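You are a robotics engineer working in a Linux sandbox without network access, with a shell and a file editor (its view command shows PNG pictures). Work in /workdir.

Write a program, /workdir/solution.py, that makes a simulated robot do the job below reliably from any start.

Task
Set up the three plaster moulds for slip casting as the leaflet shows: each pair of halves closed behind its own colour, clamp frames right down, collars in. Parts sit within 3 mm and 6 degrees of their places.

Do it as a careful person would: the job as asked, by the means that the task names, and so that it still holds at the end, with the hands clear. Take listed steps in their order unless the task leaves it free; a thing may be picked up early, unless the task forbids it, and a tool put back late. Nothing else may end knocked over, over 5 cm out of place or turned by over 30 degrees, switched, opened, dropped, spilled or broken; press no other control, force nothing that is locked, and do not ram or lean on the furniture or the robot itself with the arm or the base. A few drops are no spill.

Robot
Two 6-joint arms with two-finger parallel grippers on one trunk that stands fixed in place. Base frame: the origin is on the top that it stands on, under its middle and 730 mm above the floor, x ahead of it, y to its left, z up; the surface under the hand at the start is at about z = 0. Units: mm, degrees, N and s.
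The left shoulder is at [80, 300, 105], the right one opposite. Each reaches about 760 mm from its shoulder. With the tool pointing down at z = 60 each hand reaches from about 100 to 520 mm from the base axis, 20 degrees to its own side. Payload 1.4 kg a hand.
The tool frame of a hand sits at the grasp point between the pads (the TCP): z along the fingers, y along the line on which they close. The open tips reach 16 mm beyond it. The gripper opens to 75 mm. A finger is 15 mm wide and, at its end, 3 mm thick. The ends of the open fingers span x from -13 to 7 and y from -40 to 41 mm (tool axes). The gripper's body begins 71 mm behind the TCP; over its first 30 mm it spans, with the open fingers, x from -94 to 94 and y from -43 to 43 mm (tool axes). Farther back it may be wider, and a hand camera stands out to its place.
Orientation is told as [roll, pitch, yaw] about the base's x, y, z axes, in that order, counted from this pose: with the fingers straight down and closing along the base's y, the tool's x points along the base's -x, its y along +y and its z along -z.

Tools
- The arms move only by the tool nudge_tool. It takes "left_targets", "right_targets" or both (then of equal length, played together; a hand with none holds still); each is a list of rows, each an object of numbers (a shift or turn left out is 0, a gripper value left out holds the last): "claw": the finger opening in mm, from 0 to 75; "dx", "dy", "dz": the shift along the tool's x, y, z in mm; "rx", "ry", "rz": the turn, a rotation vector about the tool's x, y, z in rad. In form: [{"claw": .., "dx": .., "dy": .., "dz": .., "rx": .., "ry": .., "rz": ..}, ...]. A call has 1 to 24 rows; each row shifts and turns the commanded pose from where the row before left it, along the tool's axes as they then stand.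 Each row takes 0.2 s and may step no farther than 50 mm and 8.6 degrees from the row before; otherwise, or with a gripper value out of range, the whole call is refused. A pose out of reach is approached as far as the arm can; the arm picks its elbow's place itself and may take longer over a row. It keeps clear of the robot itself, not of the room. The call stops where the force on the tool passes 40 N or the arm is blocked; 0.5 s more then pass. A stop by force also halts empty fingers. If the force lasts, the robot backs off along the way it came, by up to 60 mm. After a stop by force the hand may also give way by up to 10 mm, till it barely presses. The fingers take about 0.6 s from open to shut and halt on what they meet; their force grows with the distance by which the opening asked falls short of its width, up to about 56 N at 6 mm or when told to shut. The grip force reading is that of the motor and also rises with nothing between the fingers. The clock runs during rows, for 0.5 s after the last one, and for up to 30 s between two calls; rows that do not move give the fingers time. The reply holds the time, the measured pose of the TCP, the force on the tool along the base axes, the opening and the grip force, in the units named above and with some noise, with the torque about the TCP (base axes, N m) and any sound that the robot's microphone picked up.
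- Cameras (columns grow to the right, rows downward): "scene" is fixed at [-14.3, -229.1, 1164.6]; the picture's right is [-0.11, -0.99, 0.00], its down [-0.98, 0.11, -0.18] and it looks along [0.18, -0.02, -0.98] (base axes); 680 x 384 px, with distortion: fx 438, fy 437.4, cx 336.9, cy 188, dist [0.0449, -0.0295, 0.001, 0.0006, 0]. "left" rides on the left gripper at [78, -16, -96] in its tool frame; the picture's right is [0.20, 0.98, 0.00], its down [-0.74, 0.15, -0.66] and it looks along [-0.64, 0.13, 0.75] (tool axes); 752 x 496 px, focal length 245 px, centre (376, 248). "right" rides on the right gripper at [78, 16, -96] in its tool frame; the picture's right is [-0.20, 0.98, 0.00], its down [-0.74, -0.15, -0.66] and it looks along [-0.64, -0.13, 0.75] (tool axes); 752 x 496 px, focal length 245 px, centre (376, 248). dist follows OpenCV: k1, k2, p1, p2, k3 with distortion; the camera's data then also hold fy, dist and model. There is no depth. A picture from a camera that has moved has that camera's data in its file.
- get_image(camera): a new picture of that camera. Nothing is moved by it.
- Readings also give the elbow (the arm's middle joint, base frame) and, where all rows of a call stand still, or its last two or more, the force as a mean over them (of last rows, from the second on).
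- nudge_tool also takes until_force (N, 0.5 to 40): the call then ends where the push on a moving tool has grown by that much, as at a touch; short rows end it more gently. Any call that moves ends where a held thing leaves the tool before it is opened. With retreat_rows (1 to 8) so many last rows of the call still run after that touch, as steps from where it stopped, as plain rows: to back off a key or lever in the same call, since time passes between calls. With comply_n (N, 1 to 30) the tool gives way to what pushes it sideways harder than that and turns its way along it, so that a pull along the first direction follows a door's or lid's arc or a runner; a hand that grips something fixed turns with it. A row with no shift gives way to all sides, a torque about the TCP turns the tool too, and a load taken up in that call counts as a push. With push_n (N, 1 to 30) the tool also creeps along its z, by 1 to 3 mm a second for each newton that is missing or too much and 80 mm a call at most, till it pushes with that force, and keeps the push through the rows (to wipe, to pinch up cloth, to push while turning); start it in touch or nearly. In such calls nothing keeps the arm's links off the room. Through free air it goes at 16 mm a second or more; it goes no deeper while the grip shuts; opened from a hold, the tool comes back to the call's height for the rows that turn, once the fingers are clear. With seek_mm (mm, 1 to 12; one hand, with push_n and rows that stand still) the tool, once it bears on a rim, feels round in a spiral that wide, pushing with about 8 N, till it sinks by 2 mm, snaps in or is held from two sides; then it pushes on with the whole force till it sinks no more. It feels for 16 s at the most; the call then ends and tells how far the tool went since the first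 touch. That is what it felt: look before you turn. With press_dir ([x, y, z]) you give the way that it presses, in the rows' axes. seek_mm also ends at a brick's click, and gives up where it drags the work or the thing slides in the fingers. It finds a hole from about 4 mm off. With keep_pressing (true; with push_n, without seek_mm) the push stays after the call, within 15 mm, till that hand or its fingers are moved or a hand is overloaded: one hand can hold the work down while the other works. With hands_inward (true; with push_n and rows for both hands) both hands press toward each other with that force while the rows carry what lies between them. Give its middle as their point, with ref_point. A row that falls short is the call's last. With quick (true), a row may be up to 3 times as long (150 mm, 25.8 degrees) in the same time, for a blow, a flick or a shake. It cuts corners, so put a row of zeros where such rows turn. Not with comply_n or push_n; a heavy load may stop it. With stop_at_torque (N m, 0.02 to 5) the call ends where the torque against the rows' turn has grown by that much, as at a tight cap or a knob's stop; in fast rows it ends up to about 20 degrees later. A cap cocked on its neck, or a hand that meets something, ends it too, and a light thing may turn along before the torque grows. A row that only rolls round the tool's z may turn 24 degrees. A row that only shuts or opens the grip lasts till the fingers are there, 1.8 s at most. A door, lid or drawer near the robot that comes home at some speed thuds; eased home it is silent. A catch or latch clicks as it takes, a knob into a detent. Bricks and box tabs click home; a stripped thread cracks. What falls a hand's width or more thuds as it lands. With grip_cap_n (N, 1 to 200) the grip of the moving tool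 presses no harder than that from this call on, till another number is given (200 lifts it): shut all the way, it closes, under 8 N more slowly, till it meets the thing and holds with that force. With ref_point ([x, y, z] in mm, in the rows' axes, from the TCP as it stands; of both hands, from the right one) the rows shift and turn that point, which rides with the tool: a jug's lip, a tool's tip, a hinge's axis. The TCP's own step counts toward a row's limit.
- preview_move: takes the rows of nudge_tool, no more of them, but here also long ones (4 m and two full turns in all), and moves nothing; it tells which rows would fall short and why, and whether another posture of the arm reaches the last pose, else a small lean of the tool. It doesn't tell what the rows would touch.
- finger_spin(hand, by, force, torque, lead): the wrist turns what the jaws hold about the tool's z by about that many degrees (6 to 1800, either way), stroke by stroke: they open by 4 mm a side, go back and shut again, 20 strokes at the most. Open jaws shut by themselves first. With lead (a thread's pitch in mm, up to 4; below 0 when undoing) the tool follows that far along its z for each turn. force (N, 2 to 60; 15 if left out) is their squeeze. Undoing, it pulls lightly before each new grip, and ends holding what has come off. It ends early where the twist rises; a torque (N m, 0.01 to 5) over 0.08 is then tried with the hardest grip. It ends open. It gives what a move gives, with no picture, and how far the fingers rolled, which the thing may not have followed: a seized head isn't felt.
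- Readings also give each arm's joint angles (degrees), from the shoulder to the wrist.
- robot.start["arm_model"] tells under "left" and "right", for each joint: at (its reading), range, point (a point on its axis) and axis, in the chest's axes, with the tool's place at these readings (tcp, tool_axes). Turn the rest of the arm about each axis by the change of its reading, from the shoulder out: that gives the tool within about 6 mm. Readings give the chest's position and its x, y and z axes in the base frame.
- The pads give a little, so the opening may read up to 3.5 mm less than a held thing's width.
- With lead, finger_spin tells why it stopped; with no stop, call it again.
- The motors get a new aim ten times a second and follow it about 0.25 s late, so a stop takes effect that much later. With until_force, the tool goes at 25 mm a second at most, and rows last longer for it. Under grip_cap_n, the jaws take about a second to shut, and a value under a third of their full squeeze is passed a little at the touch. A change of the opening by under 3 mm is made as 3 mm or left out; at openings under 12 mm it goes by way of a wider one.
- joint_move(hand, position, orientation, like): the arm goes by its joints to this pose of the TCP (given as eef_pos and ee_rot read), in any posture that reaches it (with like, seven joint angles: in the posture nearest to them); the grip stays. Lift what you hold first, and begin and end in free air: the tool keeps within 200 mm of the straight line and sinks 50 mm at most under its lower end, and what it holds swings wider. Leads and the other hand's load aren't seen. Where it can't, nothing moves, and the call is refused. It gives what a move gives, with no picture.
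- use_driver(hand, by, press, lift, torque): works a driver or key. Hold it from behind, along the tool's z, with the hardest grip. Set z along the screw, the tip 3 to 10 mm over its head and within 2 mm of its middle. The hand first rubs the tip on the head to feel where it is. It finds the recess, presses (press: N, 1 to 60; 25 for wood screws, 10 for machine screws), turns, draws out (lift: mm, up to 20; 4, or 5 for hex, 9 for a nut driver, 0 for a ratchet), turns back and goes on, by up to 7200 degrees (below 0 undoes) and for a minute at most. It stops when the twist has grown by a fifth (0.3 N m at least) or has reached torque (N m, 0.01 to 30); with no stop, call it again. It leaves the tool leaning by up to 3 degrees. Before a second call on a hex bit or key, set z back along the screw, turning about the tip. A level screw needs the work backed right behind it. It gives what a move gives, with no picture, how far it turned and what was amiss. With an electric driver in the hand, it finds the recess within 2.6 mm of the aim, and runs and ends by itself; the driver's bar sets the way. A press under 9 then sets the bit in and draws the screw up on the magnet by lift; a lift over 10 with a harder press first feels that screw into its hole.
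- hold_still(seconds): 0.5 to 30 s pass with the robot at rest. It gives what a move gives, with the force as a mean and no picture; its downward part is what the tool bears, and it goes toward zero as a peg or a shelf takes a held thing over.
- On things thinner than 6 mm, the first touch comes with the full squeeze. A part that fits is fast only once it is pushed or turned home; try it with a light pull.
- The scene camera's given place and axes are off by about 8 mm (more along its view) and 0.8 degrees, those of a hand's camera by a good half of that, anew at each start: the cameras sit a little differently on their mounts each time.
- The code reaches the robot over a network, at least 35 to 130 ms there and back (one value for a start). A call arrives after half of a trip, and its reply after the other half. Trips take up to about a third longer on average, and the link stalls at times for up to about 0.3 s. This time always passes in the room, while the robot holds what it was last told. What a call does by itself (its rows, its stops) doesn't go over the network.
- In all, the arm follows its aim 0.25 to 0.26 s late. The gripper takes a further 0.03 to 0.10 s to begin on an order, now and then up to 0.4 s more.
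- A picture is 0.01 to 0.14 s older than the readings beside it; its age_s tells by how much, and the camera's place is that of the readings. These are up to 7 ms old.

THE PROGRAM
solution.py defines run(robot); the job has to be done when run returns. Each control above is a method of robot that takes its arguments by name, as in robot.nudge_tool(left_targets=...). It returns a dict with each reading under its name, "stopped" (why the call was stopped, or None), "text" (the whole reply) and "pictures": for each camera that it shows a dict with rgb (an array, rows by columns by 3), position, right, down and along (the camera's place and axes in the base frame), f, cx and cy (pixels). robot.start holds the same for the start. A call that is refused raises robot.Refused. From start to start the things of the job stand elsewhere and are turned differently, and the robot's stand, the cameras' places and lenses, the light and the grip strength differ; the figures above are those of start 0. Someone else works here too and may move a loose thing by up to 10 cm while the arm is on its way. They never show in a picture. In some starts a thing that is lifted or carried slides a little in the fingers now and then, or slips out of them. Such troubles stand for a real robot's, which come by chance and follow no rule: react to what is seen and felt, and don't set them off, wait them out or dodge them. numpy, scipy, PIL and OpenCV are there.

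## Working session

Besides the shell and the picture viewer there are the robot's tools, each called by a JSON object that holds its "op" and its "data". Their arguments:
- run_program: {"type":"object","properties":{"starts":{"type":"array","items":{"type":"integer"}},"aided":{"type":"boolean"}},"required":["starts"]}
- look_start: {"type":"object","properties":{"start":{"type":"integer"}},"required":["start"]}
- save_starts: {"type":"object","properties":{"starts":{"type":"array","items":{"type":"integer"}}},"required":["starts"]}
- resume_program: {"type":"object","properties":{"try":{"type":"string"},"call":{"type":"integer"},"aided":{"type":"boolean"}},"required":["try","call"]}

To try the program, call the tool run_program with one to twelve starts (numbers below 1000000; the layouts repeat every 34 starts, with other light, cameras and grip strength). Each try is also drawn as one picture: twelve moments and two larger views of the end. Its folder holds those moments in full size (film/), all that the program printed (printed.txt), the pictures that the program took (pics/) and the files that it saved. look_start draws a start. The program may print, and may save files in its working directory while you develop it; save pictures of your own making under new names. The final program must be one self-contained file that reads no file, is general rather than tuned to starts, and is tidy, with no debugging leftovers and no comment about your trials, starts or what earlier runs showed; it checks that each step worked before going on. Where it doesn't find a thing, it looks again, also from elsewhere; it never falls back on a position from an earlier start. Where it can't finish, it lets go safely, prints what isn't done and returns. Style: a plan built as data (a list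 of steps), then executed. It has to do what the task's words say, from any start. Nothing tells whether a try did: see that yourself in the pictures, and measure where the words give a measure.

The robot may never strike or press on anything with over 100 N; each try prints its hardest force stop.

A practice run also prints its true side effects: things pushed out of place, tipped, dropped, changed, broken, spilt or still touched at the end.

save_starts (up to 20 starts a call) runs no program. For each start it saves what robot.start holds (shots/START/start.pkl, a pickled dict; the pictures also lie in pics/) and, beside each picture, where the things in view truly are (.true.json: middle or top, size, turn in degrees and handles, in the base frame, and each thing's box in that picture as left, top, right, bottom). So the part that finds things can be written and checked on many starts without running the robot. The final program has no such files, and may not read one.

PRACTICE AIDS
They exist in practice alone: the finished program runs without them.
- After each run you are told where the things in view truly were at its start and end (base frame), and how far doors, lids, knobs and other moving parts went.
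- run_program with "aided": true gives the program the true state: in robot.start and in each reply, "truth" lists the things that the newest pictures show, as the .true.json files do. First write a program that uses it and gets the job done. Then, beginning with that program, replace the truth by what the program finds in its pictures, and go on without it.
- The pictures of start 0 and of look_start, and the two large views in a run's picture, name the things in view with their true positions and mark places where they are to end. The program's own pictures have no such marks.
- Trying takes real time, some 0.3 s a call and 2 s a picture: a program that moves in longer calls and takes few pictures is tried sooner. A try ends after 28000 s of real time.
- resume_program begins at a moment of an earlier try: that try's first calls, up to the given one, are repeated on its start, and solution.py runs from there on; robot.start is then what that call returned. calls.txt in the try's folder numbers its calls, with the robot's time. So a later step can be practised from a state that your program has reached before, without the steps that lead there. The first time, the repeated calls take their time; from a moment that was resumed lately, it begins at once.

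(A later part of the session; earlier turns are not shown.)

```bash
cd /workdir && ls && wc -l src/*.py
```

```text
P.json
build.py
cams.pkl
col.pkl
col2.pkl
common.py
dev.py
fake.py
fingerV.npy
head0.py
kin0.py
kinres.pkl
lg.sh
lint.py
mont.py
o0.txt
o1.txt
obs.pkl
old
pics
reach.py
runs
scenes
sg.sh
sheet.py
shots
solution.py
src
start0
t0.py
t_beh.py
t_board.py
t_col.py
t_col2.py
t_creep.py
t_ctl.py
t_ctl2.py
t_ctl3.py
t_dbg.py
t_find.py
t_finger.py
t_finger2.py
t_fitall.py
t_fric.py
t_guard.py
t_kin.py
t_kin2.py
t_kin3.py
t_kp.py
t_lash.py
t_leaf.py
t_lk.py
t_load.py
t_map.py
t_model.py
t_params.py
t_plan.py
t_rect.py
t_rel.py
t_shape.py
t_why.py
t_world.py
t_x.py
tab.py
v
vw.py
x_ctl.py
x_dev.py
x_probe.py
x_short.py
x_survey.py
    95 src/a_math.py
   208 src/b_shapes.py
   216 src/c_fit.py
   211 src/d_arm.py
   139 src/e_world.py
   373 src/f_find.py
   363 src/g_plan.py
    48 src/h_steps.py
   322 src/i_hands.py
   166 src/j_job.py
  2141 total
```

```bash
cd /workdir && cat src/i_hands.py
```

```text
# ---------------------------------------------------------------- picking and placing

class Trouble(Exception):
    """A move did not go as meant."""


class NoWay(Trouble):
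    """A move was not begun, since something is in the way."""


SURVEY = [(0, 300, 205, 14, 0), (0, 170, 200, 14, 0), (45, 170, 200, 14, 0), (90, 170, 200, 14, 0),
          (45, 280, 205, 14, 0), (45, 260, 205, 14, 110), (-10, 280, 205, 14, 70), (-40, 280, 205, 14, 0),
          (-45, 170, 200, 14, 0), (-90, 170, 200, 14, 0), (-45, 230, 205, 14, -110)]
PARKED = (40, 170, 200, 14, 0)
SQUEEZE = 30
AT_BITE = pose(BITE)


def slack(across, height, tilt, yaw):
    return np.array([across, across, height, tilt * DEG, tilt * DEG, yaw * DEG])


class Load:
    """A thing in the fingers. It may swing between the pads and now and then slides, but stays flat against them."""
    DISTRUST = 6                      # picture after picture has the same faults

    def __init__(self, thing, move, held):
        self.thing, self.move, self.pose, self.width = thing, move, held, move.grip.width
        self.doubt = self.play(1)

    def about_bite(self, doubt):
        arm = lever(self.pose[:3, 3] - BITE)
        return arm @ doubt @ arm.T

    def play(self, scale):
        return self.about_bite(spread((scale, 0.4, scale), (0.5, 1.5 * scale, 0.5)))

    def follow(self, view, things):
        """Mends its pose in the tool's axes by a picture."""
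        shape, axes, seen = self.thing.shape, in_axes(view.mount), inv(view.mount) @ self.pose
        near, own = in_front(view, shape, view.camera @ seen, things), axes @ self.doubt @ axes.T
        fit = fit_shape(view, shape, seen, (seen, self.DISTRUST * np.linalg.inv(own)), near, (3, 2, 2))
        if fit.support < 0.72:
            slid = max((track(view, shape, seen, axes @ self.play(scale) @ axes.T, near) for scale in (1.5, 4)),
                       key=lambda f: f.support)
            if 0.8 * slid.support > fit.support:
                fit, own = slid, axes @ self.play(1.5) @ axes.T
                log("== SLID", show(offset(self.pose, view.mount @ fit.seen)))  #DEV
        log("load", round(fit.support, 2), show(offset(self.pose, view.mount @ fit.seen)))  #DEV
        if fit.support > 0.45:
            self.pose = view.mount @ fit.seen
            self.doubt = axes.T @ np.linalg.inv(np.linalg.inv(own) + fit.info / self.DISTRUST) @ axes
        self.doubt = self.doubt + self.about_bite(spread((0.07, 0.04, 0.07), (0.07, 0.7, 0.07)))


class Hands:
    """Moves the arms, one at a time, by what their cameras see."""

    def __init__(self, robot):
        self.arms = [Arm(robot, hand) for hand in HANDS]
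        self.world = World(self.arms)
        self.sight = Sight(robot, self.world)
        self.arm = self.load = self.aimed = None

    def go(self, path, **options):
        stopped = drive({self.arm: path}, **options)
        if self.load and self.arm.opening < self.load.width - 9:
            thing, self.load, self.aimed = self.load.thing, None, None
            thing.pose = pose(self.world.tool(self.arm)[:3, 3] * (1, 1, 0))
            thing.lose()
            raise Trouble(f"the {thing.shape.name} slipped out")
        if stopped:
            raise Trouble(f"the {self.arm.hand} arm was stopped: {stopped}")

    def travel(self, goal, without=(), **options):
        """Takes the working arm to a posture, around whatever is in the way."""
        other = next(arm for arm in self.arms if arm is not self.arm)
        points = hand_points(round(self.arm.opening / 5) * 5)
        if self.load:
            points = np.vstack([points, apply(self.load.pose, shape_points(self.load.thing.shape))])
        path = transit(self.world, Terrain(self.sight, without, other), self.arm, goal, points, 0 if self.load else 120)
        if path is None or self.arm.linkage.room(goal) < 0:
            raise NoWay("there is no free way")
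        log("travel", self.arm.hand, [self.arm.linkage.tool(q)[:3, 3].round() for q in path])  #DEV
        self.go([q for q in path for _ in range(2)], stride=32 if self.load else 45, **options)

    def permits(self, arm, tool, opening):
        """Whether the arm can take a pose without meeting the robot's own body; if not, it shuns that pose."""
        q = self.world.posture(arm, shifted(tool, -7 * Z))
        knots = [arm.aim, *(aloft(arm.linkage, end, 200, 0) for end in (arm.aim, q)), aloft(arm.linkage, q, 120), q]
        rows = as_rows(arm.linkage.tool(np.vstack([np.linspace(a, b, 6) for a, b in zip(knots, knots[1:])])))
        rows[0]["claw"] = min(75, opening)
        text = arm.robot.preview_move(**{f"{arm.hand}_targets": rows})["text"]
        if "body" in text: log("preview", text[:400])  #DEV
        if "body" in text and "last pose" in text:
            log("== shun", arm.hand, tool[:3, 3].round())  #DEV
            arm.shunned.append((tool, np.inf))
            return False
        return True

    def use(self, arm):
        """Makes an arm the working one, and parks the other."""
        if self.arm not in (None, arm):
            self.travel(lookout(self.arm.linkage, *PARKED), claw=75)
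        self.arm = arm

    def survey(self):
        """Both cameras look over their halves of the table, and visit its middle at different times."""
        views = []
        for stands in zip(SURVEY, SURVEY[:1] + SURVEY[:0:-1]):
            paths = {arm: [lookout(arm.linkage, *stand)] for arm, stand in zip(self.arms, stands)}
            if not views:
                for arm, path in paths.items():
                    path.insert(0, np.r_[arm.q[0], path[0][1:5], arm.q[5]])
            drive(paths, claw=75, rest=2)
            views += [self.sight.snap(arm) for arm in self.arms]
        drive({arm: [lookout(arm.linkage, *PARKED)] for arm in self.arms})
        return views

    def views_of(self, spot, count):
        """Pictures of a spot from several sides, taken one by one."""
        stands = viewpoints(self.world, Terrain(self.sight), spot, count, [self.arm] if self.load else self.arms)
        for arm, q in sorted(stands, key=lambda stand: stand[0] is not self.arm):
            with contextlib.suppress(NoWay):
                self.use(arm)
                self.travel(q, claw=None if self.load else 75, rest=2)
                yield self.look()[0]

    def look(self, *first):
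        """Takes a picture with the working hand; gives it with the fits of the things in it."""
        view, hiders = self.sight.snap(self.arm), []
        if self.load:
            self.load.follow(view, self.world.things)
            hiders = [(self.load.thing.shape, inv(view.mount) @ self.load.pose)]
        fits = self.sight.follow(view, first, hiders)
        for shape, seen in hiders:
            view.free &= ~view.painted(shape.corners, seen, 3)
        return view, fits

    @property
    def frame(self):
        """What the hand is steered by: its load, or else the point between its fingertips."""
        return self.load.pose if self.load else AT_BITE

    def error(self, goal):
        return offset(self.world.tool(self.arm) @ self.frame, goal)

    def steer(self, goal, within, drag=0.0, stride=12, rest=3, **options):
        """A short, straight move to the goal. With a drag, the wrist aims that far past it, to overcome friction."""
        tool = self.world.tool(self.arm)
        q, start = self.world.posture(self.arm, goal, self.frame, within), tool @ self.frame
        if self.arm.linkage.room(q) < -2 * DEG or np.abs(q - self.arm.q).max() > 45 * DEG:
            raise Trouble("the goal is out of reach")
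        slopes = lever(start[:3, 3] - tool[:3, 3]) @ self.arm.linkage.jacobian(q)
        q[3:] += np.linalg.solve(slopes[[0, 1, 5], 3:], drag * unit((goal - start)[:3, 3] * (1, 1, 0)))
        path = [q]
        if norm(goal[:3, 3] - start[:3, 3]) > 30:
            path.insert(0, self.world.posture(self.arm, stepped(start, offset(start, goal) / 2), self.frame))
        log("steer", show(offset(start, goal)), ((q - self.arm.link) / DEG).round(2), drag or "")  #DEV
        self.go(path, stride=stride, rest=rest, **options)

    def align(self, goal, within, watched, tries=4):
        """Steers and looks until the hand is at the goal, which is worked out anew after each look."""
        for _ in range(tries):
            if (np.abs(self.error(goal())) < within).all():
                break
            self.steer(goal(), within)
            self.look(*watched)
        log("aligned", show(self.error(goal())))  #DEV
        return (np.abs(self.error(goal())) < 2.5 * within).all()

    def rise(self, by, **options):
        """Draws the hand up along its pads, as far as the wrist allows."""
        tool = self.world.tool(self.arm)
        path = [self.world.posture(self.arm, raised(tool, height)) for height in np.linspace(0, by, 5)[1:]]
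        path = [q for q in path if self.arm.linkage.room(q) > DEG and np.abs(q - self.arm.q).max() < 45 * DEG]
        if len(path) < 4:
            path.append(aloft(self.arm.linkage, path[-1] if path else self.arm.link, tool[2, 3] + by))
        self.go(path, stride=15, **options)

    def back_off(self):
        """Draws the hand up from wherever a move went wrong, and shuns the pose that it was making for."""
        if self.aimed is not None:
            self.arm.shunned.append((self.aimed, 2.5))
            self.aimed = None
        with contextlib.suppress(Trouble):
            if self.arm and self.world.tool(self.arm)[2, 3] < 150:
                self.rise(45)

    def confirm(self, thing, doubt, riders=()):
        """Looks whether a thing is still there, though it may have been shifted by so much."""
        self.world.loosen([thing, *riders], doubt)
        view, fits = self.look(thing, *riders)
        if thing in fits:
            near = in_front(view, thing.shape, thing.pose, set(self.world.things) - {thing})
            likeness = 1 if thing.shape is BED_SHAPE else view.likeness(thing.shape, fits[thing], near)
            log("confirm", fits[thing].support, likeness)  #DEV
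            if fits[thing].support < 0.45 or likeness < 0.1:
                thing.lose()
                self.aimed = None
                raise Trouble(f"the {thing.shape.name} is not where it was")

    def straddle(self, thing, tool_in_thing, width, beside=()):
        """Brings the open fingers down on both sides of a thing."""
        def goal(height=0.0):
            return raised(thing.pose @ tool_in_thing, height) @ AT_BITE

        def clear():
            up = upward(goal())
            return max((apply(t.pose, t.shape.outline) @ up).max() for t in (thing, *beside)) - goal()[:3, 3] @ up + 10

        high, self.aimed = goal(clear() + 45), thing.pose @ tool_in_thing
        q = self.world.posture(self.arm, high, AT_BITE)
        if self.arm.linkage.room(q) < 3 * DEG or norm(offset(self.world.tool(self.arm, q) @ AT_BITE, high)) > 1:
            q = aloft(self.arm.linkage, self.world.posture(self.arm, goal(), AT_BITE), high[2, 3] + 8)
        self.travel(q, claw=min(75, width + SLACK), rest=2)
        self.confirm(thing, spread((4, 4, 0.2), (0.2, 0.2, 4)))
        self.steer(goal(clear() + 6), None, stride=20)
        self.confirm(thing, spread((1.5, 1.5, 0.2), (0.2, 0.2, 1.5)))
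        if not self.align(lambda: goal(clear() + 6), slack(2.5, 6, 3, 3), [thing], 3):
            raise Trouble(f"the fingers can't be brought over the {thing.shape.name}")
        self.steer(goal(1), None)
        self.confirm(thing, spread((1, 1, 0.2), (0.2, 0.2, 1)))
        if not self.align(goal, slack(1.4, 1.6, 3, 2.5), [thing], 3):
            raise Trouble(f"the fingers don't get down beside the {thing.shape.name}")

    def pick(self, thing, move):
        self.use(move.arm)
        self.straddle(thing, move.pick, move.grip.width)
        meant = move.twin @ move.grip.pose @ AT_BITE
        strayed = in_axes(meant) @ offset(meant, inv(thing.pose) @ self.world.tool(self.arm) @ AT_BITE)
        self.go([self.arm.link], claw=0, rest=4, free=False, grip_cap_n=SQUEEZE)
        log("closed", self.arm.opening, show(strayed))  #DEV
        if not -6 < self.arm.opening - move.grip.width < 2.5:
            self.let_go(move.grip.width)
            thing.lose()
            raise Trouble(f"the {thing.shape.name} was not gripped well")
        held = move.grip.pose @ AT_BITE @ stepped(np.eye(4), strayed * (1, 0, 1, 0, 1, 0)) @ inv(AT_BITE)
        self.load, thing.absent = Load(thing, move, inv(held)), True
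        self.rise(28, rest=2)
        self.look()

    def let_go(self, width):
        self.load = None
        self.go([], free=False)
        self.go([self.arm.link], claw=min(75, width + SLACK), rest=3, free=False)

    def release(self, base=None):
        """Opens the fingers, draws back and looks where the thing has come to rest."""
        thing, tool = self.load.thing, self.world.tool(self.arm)
        self.world.put(thing, tool @ self.load.pose, spread((1.5, 1.5, 2), 2.5), base)
        self.let_go(self.load.width)
        self.rise(apply(thing.pose, thing.shape.outline)[:, 2].max() - apply(tool, BITE)[2] + 25, rest=2)
        self.aimed = None
        self.confirm(thing, spread(0.1, 0.1))

    def bring(self, goal, height):
        """Carries the load to some height over the goal."""
        self.aimed = goal @ inv(self.frame)
        self.travel(self.world.posture(self.arm, shifted(goal, height * Z), self.frame), rest=2)

    def press(self, goal, watched, drag=0.0):
        """Aims the load at a goal that it may not get to; the arm's own give makes the push."""
        self.steer(goal, slack(0.5, 1, 2.5, 1), drag, stride=5, free=False)
        self.look(*watched)

    def set_down(self, goal):
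        """Stands the load on level ground."""
        self.bring(goal, 22)
        self.look()
        self.align(lambda: shifted(goal, 7 * Z), slack(5, 3, 2, 6), (), 2)
        goal = shifted(goal, -self.error(goal)[:3] * (1, 1, 0))
        for push in (2.5, 5):
            self.press(shifted(goal, -push * Z), ())
            if -self.error(goal)[2] < 1.2:
                break
        thing = self.load.thing
        self.release()
        self.world.put(thing, *self.sight.seat(thing.shape, thing.pose))

    def sink(self, goal, depth, watched):
        """Lowers the load step by step. On the rim it is dragged toward its goal; further down it is pushed harder."""
        stuck = 0
        for _ in range(12):
            height = -self.error(goal())[2]
            log("sinking", stuck, show(self.error(goal())))  #DEV
            if height < 0.8 + 0.4 * stuck:
                return True
            if stuck > 3:
                break
            on_rim = height > depth - 2
            aim = min(height, depth) - 2.5 if on_rim else max(height - 8, -2.5) - 3 * stuck
            self.press(goal() @ pose(aim * Z), watched, 2.5 * stuck if height > depth - 4 else 0)
            stuck = stuck + 1 if -self.error(goal())[2] > min(height, depth - 0.7) - 1 else 0
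        return False

    def insert(self, goal, depth, watched):
        """Lowers the load into or over what takes it; where it lands on the rim, tries again a little to the side."""
        for aside in (0 * X, 0 * X, X, -X, Y, -Y):
            def meant():
                return goal() @ pose(0.8 * aside)
            self.align(lambda: meant() @ pose((depth + 4) * Z), slack(0.5, 2.2, 2, 0.8), watched)
            if self.sink(meant, depth, watched):
                return
        raise Trouble(f"the {self.load.thing.shape.name} does not go in")

    def slide_in(self, goal, way, watched):
        """Brings the load down a little short of its goal and slides it home along its own x."""
        def short(by, height):
            return goal() @ pose((-by, 0, height))

        for _ in range(3):
            self.align(lambda: short(way, 4), slack(1, 2, 1.5, 1), watched)
            self.press(short(4, 1.5), watched)
            for drag in (1, 2.5, 5, 8):
                self.press(short(0, -1), watched, drag)
                log("sliding", show(in_axes(goal()) @ self.error(goal())))  #DEV
                if (np.abs(self.error(goal())) < slack(0.5 + drag / 8, 1.2, 2.5, 2)).all():
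                    return
        raise Trouble(f"the {self.load.thing.shape.name} does not slide home")
```

```bash
cd /workdir && cat src/a_math.py src/b_shapes.py
```

```text
"""Sets up three plaster moulds on the casting bed, in the leaflet's order.

The hand cameras find every part by fitting its known shape to the edges in their
pictures. The same fits tell where the hands truly are, so each grasp and each
placement is steered by sight and checked by sight afterwards.
Units are mm and radians; a pose is a 4 x 4 matrix.
"""
import contextlib
import functools
import itertools
import math
from dataclasses import dataclass, field

import cv2
import numpy as np
from scipy.spatial import ConvexHull
from scipy.spatial.transform import Rotation

DEG = math.pi / 180
X, Y, Z = np.eye(3)
TOOL_DOWN = np.diag([-1.0, 1.0, -1.0])
HANDS = ("left", "right")


# ---------------------------------------------------------------- poses

def norm(v):
    return float(np.linalg.norm(v))


def unit(v):
    v = np.asarray(v, float)
    return v / np.maximum(np.linalg.norm(v, axis=-1, keepdims=True), 1e-12)


def skew(v):
    return np.array([[0, -v[2], v[1]], [v[2], 0, -v[0]], [-v[1], v[0], 0.0]])


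def rot(vector):
    return cv2.Rodrigues(np.asarray(vector, float))[0]


def rotvec(matrix):
    v = np.array([matrix[2, 1] - matrix[1, 2], matrix[0, 2] - matrix[2, 0], matrix[1, 0] - matrix[0, 1]]) / 2
    sine, cosine = math.sqrt(v @ v), (matrix[0, 0] + matrix[1, 1] + matrix[2, 2] - 1) / 2
    if cosine < -0.99:
        return Rotation.from_matrix(matrix[:3, :3]).as_rotvec()
    return v * (math.atan2(sine, cosine) / sine) if sine > 1e-12 else v


def pose(place=(0, 0, 0), turn=None):
    matrix = np.eye(4)
    matrix[:3, 3] = place
    if turn is not None:
        matrix[:3, :3] = turn
    return matrix


def inv(matrix):
    return pose(-matrix[:3, :3].T @ matrix[:3, 3], matrix[:3, :3].T)


def apply(matrix, points):
    return np.asarray(points, float) @ matrix[:3, :3].T + matrix[:3, 3]


def shifted(matrix, by):
    return pose(matrix[:3, 3] + by, matrix[:3, :3])


def stepped(matrix, step):
    """The pose shifted by step[:3] and turned about its own origin by step[3:], in the outer axes."""
    return pose(matrix[:3, 3] + step[:3], rot(step[3:]) @ matrix[:3, :3])


def offset(start, end):
    """The step that leads from one pose to another."""
    return np.r_[end[:3, 3] - start[:3, 3], rotvec(end[:3, :3] @ start[:3, :3].T)]


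def lever(arm):
    """Maps a step about one point to the same step about the point that lies `arm` from it."""
    matrix = np.eye(6)
    matrix[:3, 3:] = -skew(arm)
    return matrix


def angle(a, b):
    return math.acos(max(-1.0, min(1.0, float(unit(a) @ unit(b)))))


def aligning(a, b):
    """The least turn that takes direction a to direction b."""
    return rot(unit(np.cross(a, b)) * angle(a, b))


# ---------------------------------------------------------------- shapes

HEIGHTS = {"red": 46, "blue": 70, "green": 58}
PITCH = 105
POCKETS = {"red": -PITCH, "blue": 0, "green": PITCH}
BOARD, FLOOR, FOOT, SHOULDER, SPIGOT = 9, 12, 17.8, 22.6, 9.1


def box(x, y, z):
    return np.array(list(itertools.product(x, y, z)), float)


def drum(levels, sides=12):
    """Corners of a round body, given as (radius, height) pairs."""
    turns = np.arange(sides) * 2 * math.pi / sides
    return np.array([(r * math.cos(t), r * math.sin(t), z) for r, z in levels for t in turns])


def hull(corners):
    """The planes (outward normal, offset) of a convex body."""
    return np.unique(np.round(ConvexHull(corners).equations, 4) + 0.0, axis=0)


class Shape:
    """A rigid thing: convex solids that hide and collide, and points along the edges that show."""

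    def __init__(self, name, colour=None, sides=1, spacing=2.5):
        self.name, self.colour, self.spacing, self.ups = name, colour, spacing, [Z]
        self.twins = np.array([pose(turn=rot(Z * 2 * math.pi * i / sides)) for i in range(sides)])
        self.corners, self.planes, self.rows, self.patches, self.barrels = [], [], [], [], []

    def solid(self, corners):
        self.corners.append(np.asarray(corners, float))
        self.planes.append(hull(corners))

    def line(self, a, b, face, other, weight=1.0):
        """An edge between two faces with the given outward normals."""
        a, b = np.asarray(a, float), np.asarray(b, float)
        count = max(2, round(norm(b - a) / self.spacing))
        for t in (np.arange(count) + 0.8) / (count + 0.6):
            self.rows.append(np.r_[a + t * (b - a), unit(b - a), unit(face), unit(other), weight])

    def loop(self, corners, face, others=None, weight=1.0):
        for i, a in enumerate(corners):
            self.line(a, corners[(i + 1) % len(corners)], face, face if others is None else others[i], weight)

    def square(self, x, y, z, face, outward=1, weight=1.0):
        """A level rectangle whose edges lead on to upright faces."""
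        corners = [(x[0], y[0], z), (x[1], y[0], z), (x[1], y[1], z), (x[0], y[1], z)]
        self.loop(corners, face, [outward * n for n in (-Y, X, Y, -X)], weight)

    def arc(self, radius, z, face, wall, span=(0, 2 * math.pi), weight=1.0):
        """A level arc; its wall's normal is given as (outward, upward)."""
        count = max(4, round(radius * (span[1] - span[0]) / self.spacing))
        for t in span[0] + (np.arange(count) + 0.5) / count * (span[1] - span[0]):
            out = np.array([math.cos(t), math.sin(t), 0])
            self.rows.append(np.r_[radius * out + z * Z, np.cross(Z, out), face,
                                   unit(wall[0] * out + wall[1] * Z), weight])

    def patch(self, colour, centre, u, v):
        """A rectangle of one colour that faces along u x v."""
        centre, u, v = (np.asarray(a, float) for a in (centre, u, v))
        face = unit(np.cross(u, v))
        corners = np.array([centre - u - v, centre + u - v, centre + u + v, centre - u + v])
        self.patches.append((colour, corners, face))
        self.loop(corners, face, weight=2.5)

    def finish(self):
        rows = np.array(self.rows).reshape(-1, 13)
        self.points, self.tangents, self.faces, self.others = (rows[:, i:i + 3] for i in (0, 3, 6, 9))
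        self.weights = rows[:, 12]
        self.outline = np.vstack(self.corners)
        self.centre = (self.outline.min(0) + self.outline.max(0)) / 2
        self.radius = float(np.linalg.norm(self.outline - self.centre, axis=1).max())
        return self


def half_shape(colour):
    """Origin under the middle of the parting face; x points out of that face."""
    s = Shape(f"{colour} half", "white", 1)
    height = HEIGHTS[colour]
    step, bevel, top, neck = height - SHOULDER, height - 3.4, 23.25, 10.5
    s.solid(box((-28, 0), (-28, 28), (0, step)))
    s.solid(np.vstack([box((-25, 0), (-25, 25), (step, bevel)), box((-top, 0), (-top, top), (height,))]))
    for half, z, face, hollow in ((28, 0, -Z, 15), (28, step, Z, None), (top, height, Z, neck)):
        s.line((-half, -half, z), (-half, half, z), face, -X)
        for side in (-1, 1):
            s.line((-half, side * half, z), (0, side * half, z), face, side * Y)
            if hollow:
                s.line((0, side * hollow, z), (0, side * half, z), face, X)
    s.line((-25, -25, bevel), (-25, 25, bevel), Z, -X, weight=-1)
    for side in (-1, 1):
        s.line((-25, side * 25, bevel), (0, side * 25, bevel), Z, side * Y, weight=-1)
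        for half, z in ((28, (0, step)), (25, (step, bevel))):
            s.line((-half, side * half, z[0]), (-half, side * half, z[1]), -X, side * Y)
            s.line((0, side * half, z[0]), (0, side * half, z[1]), X, side * Y)
        s.line((0, side * neck, height - 16), (0, side * neck, height), X, -side * Y)
    s.arc(neck, height, Z, (-1, 0), (math.pi / 2, 3 * math.pi / 2))
    s.patch(colour, (-18.2, 0, height), 3.1 * X, 17.9 * Y)
    s.patch(colour, (-28, 0, step - 5.3), 3.2 * Z, 22 * Y)
    s.ups += [X, -X]
    return s.finish()


def foot_shape():
    s = Shape("foot", "white", 4)
    s.solid(box((-28, 28), (-28, 28), (0, FOOT)))
    s.solid(drum([(15, FOOT), (13, 23)]))
    s.square((-28, 28), (-28, 28), FOOT, Z)
    s.square((-28, 28), (-28, 28), 0, -Z)
    for x, y in itertools.product((-1, 1), (-1, 1)):
        s.line((28 * x, 28 * y, 0), (28 * x, 28 * y, FOOT), x * X, y * Y)
    s.arc(13, 23, Z, (5, 2))
    s.arc(15, FOOT, Z, (5, 2))
    return s.finish()


def frame_shape():
    s = Shape("frame", "orange", 4)
    inner = 25.75
    for side in (-1, 1):
        s.solid(box((side * inner, side * 29), (-29, 29), (0, 16)))
        s.solid(box((-29, 29), (side * inner, side * 29), (0, 16)))
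    for z, face in ((0, -Z), (16, Z)):
        s.square((-29, 29), (-29, 29), z, face)
        s.square((-inner, inner), (-inner, inner), z, face, -1)
    for x, y in itertools.product((-1, 1), (-1, 1)):
        s.line((29 * x, 29 * y, 0), (29 * x, 29 * y, 16), x * X, y * Y)
    return s.finish()


def collar_shape():
    s = Shape("collar", "dark", 24)
    s.solid(drum([(21, SPIGOT), (21, 26)], 20))
    s.solid(drum([(9.5, 0), (9.5, SPIGOT)]))
    s.arc(21, 26, Z, (1, 0))
    s.arc(16.8, 26, Z, (-1, 0.6))
    s.arc(21, SPIGOT, -Z, (1, 0))
    s.barrels.append((21, SPIGOT, 26))
    s.ups.append(unit((SPIGOT, 0, 12)))
    return s.finish()


def bed_shape():
    """Origin under the middle pocket; x runs from the red pocket to the green one, the marks lie toward -y."""
    s = Shape("bed", "wood", 1, 4.0)
    front, back = -48, 42
    s.solid(box((-160, 160), (front, back), (0, FLOOR)))
    for side, edge in ((-1, front), (1, back)):
        s.solid(box((-160, 160), (side * 29, edge), (FLOOR, 18)))
        s.solid(box((side * 29, side * (PITCH - 29)), (-29, 29), (FLOOR, 18)))
        s.solid(box((side * (PITCH + 29), side * 160), (-29, 29), (FLOOR, 18)))
    s.square((-160, 160), (front, back), 18, Z)
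    s.square((-160, 160), (front, back), 0, -Z)
    for colour, x in POCKETS.items():
        s.square((x - 29, x + 29), (-29, 29), 18, Z, -1)
        s.square((x - 29, x + 29), (-29, 29), FLOOR, Z, -1, weight=0.3)
        s.patch(colour, (x, -38.7, 18), 22 * X, 5.5 * Y)
    return s.finish()


def board_shape():
    s = Shape("board", "brown", 2, 10.0)
    s.solid(box((-165, 165), (-400, 400), (0, BOARD)))
    s.square((-165, 165), (-400, 400), BOARD, Z)
    s.square((-165, 165), (-400, 400), 0, -Z)
    return s.finish()


def leaflet_shape():
    """Origin under the middle of its lower edge; it leans back along x."""
    s = Shape("leaflet", "white", 1, 10.0)
    corners = np.array([(0, -210, 0), (0, 210, 0), (146, 210, 272), (146, -210, 272)], float)
    s.solid(np.vstack([corners, corners[2:] * (1, 1, 0)]))
    s.loop(corners, unit((-272, 0, 146)))
    return s.finish()


def finger_shape(hand, opening):
    """The fingers' edges that stand out against the scene in the hand's own camera (tool axes)."""
    s = Shape("fingers", spacing=2.0)
    s.corners.append(box((0,), (0,), (0,)))
    lines = [((7.2, 25.2, -54.5), (7.3, 7.55, -12.7)), ((7.3, 7.55, -12.7), (7.3, 2.7, 14.2)),
             ((4, 0.2, 14.8), (-5, -0.4, 14.0)), ((-5, -0.4, 14.0), (-45, 2.0, -30.7))]
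    heel = [((-30, 24.9, -62.7), (7.3, 25.1, -62.6)), ((7.3, 25.1, -62.6), (7.2, 25.2, -54.8))]
    for side in (-1, 1):
        for ends in lines + (heel if (side > 0) == (hand == "right") else []):
            s.line(*((x, side * (y + opening / 2), z) for x, y, z in ends), X - Z, X - Z)
    return s.finish()


def gripper_solids(opening):
    """Convex pieces of the fingers and of the gripper's body (tool axes)."""
    sections = [(16, -6, 2.6), (-12.7, -30, 7.6), (-36, -50, 17.5), (-55, -75, 25.3), (-64, -92, 25.3),
                (-80, -92, 25.3)]
    solids = []
    for side in (-1, 1):
        for pair in zip(sections, sections[1:]):
            solids.append(np.vstack([box((back, 7.4), (side * opening / 2, side * (opening / 2 + thick)), (z,))
                                     for z, back, thick in pair]))
    return solids + [box((-85, 8), (-46, 46), (-106, -70))]


FOOT_SHAPE, FRAME_SHAPE, COLLAR_SHAPE, BED_SHAPE = foot_shape(), frame_shape(), collar_shape(), bed_shape()
HALF_SHAPES = {colour: half_shape(colour) for colour in POCKETS}
BOARD_SHAPE, LEAFLET_SHAPE = board_shape(), leaflet_shape()
```

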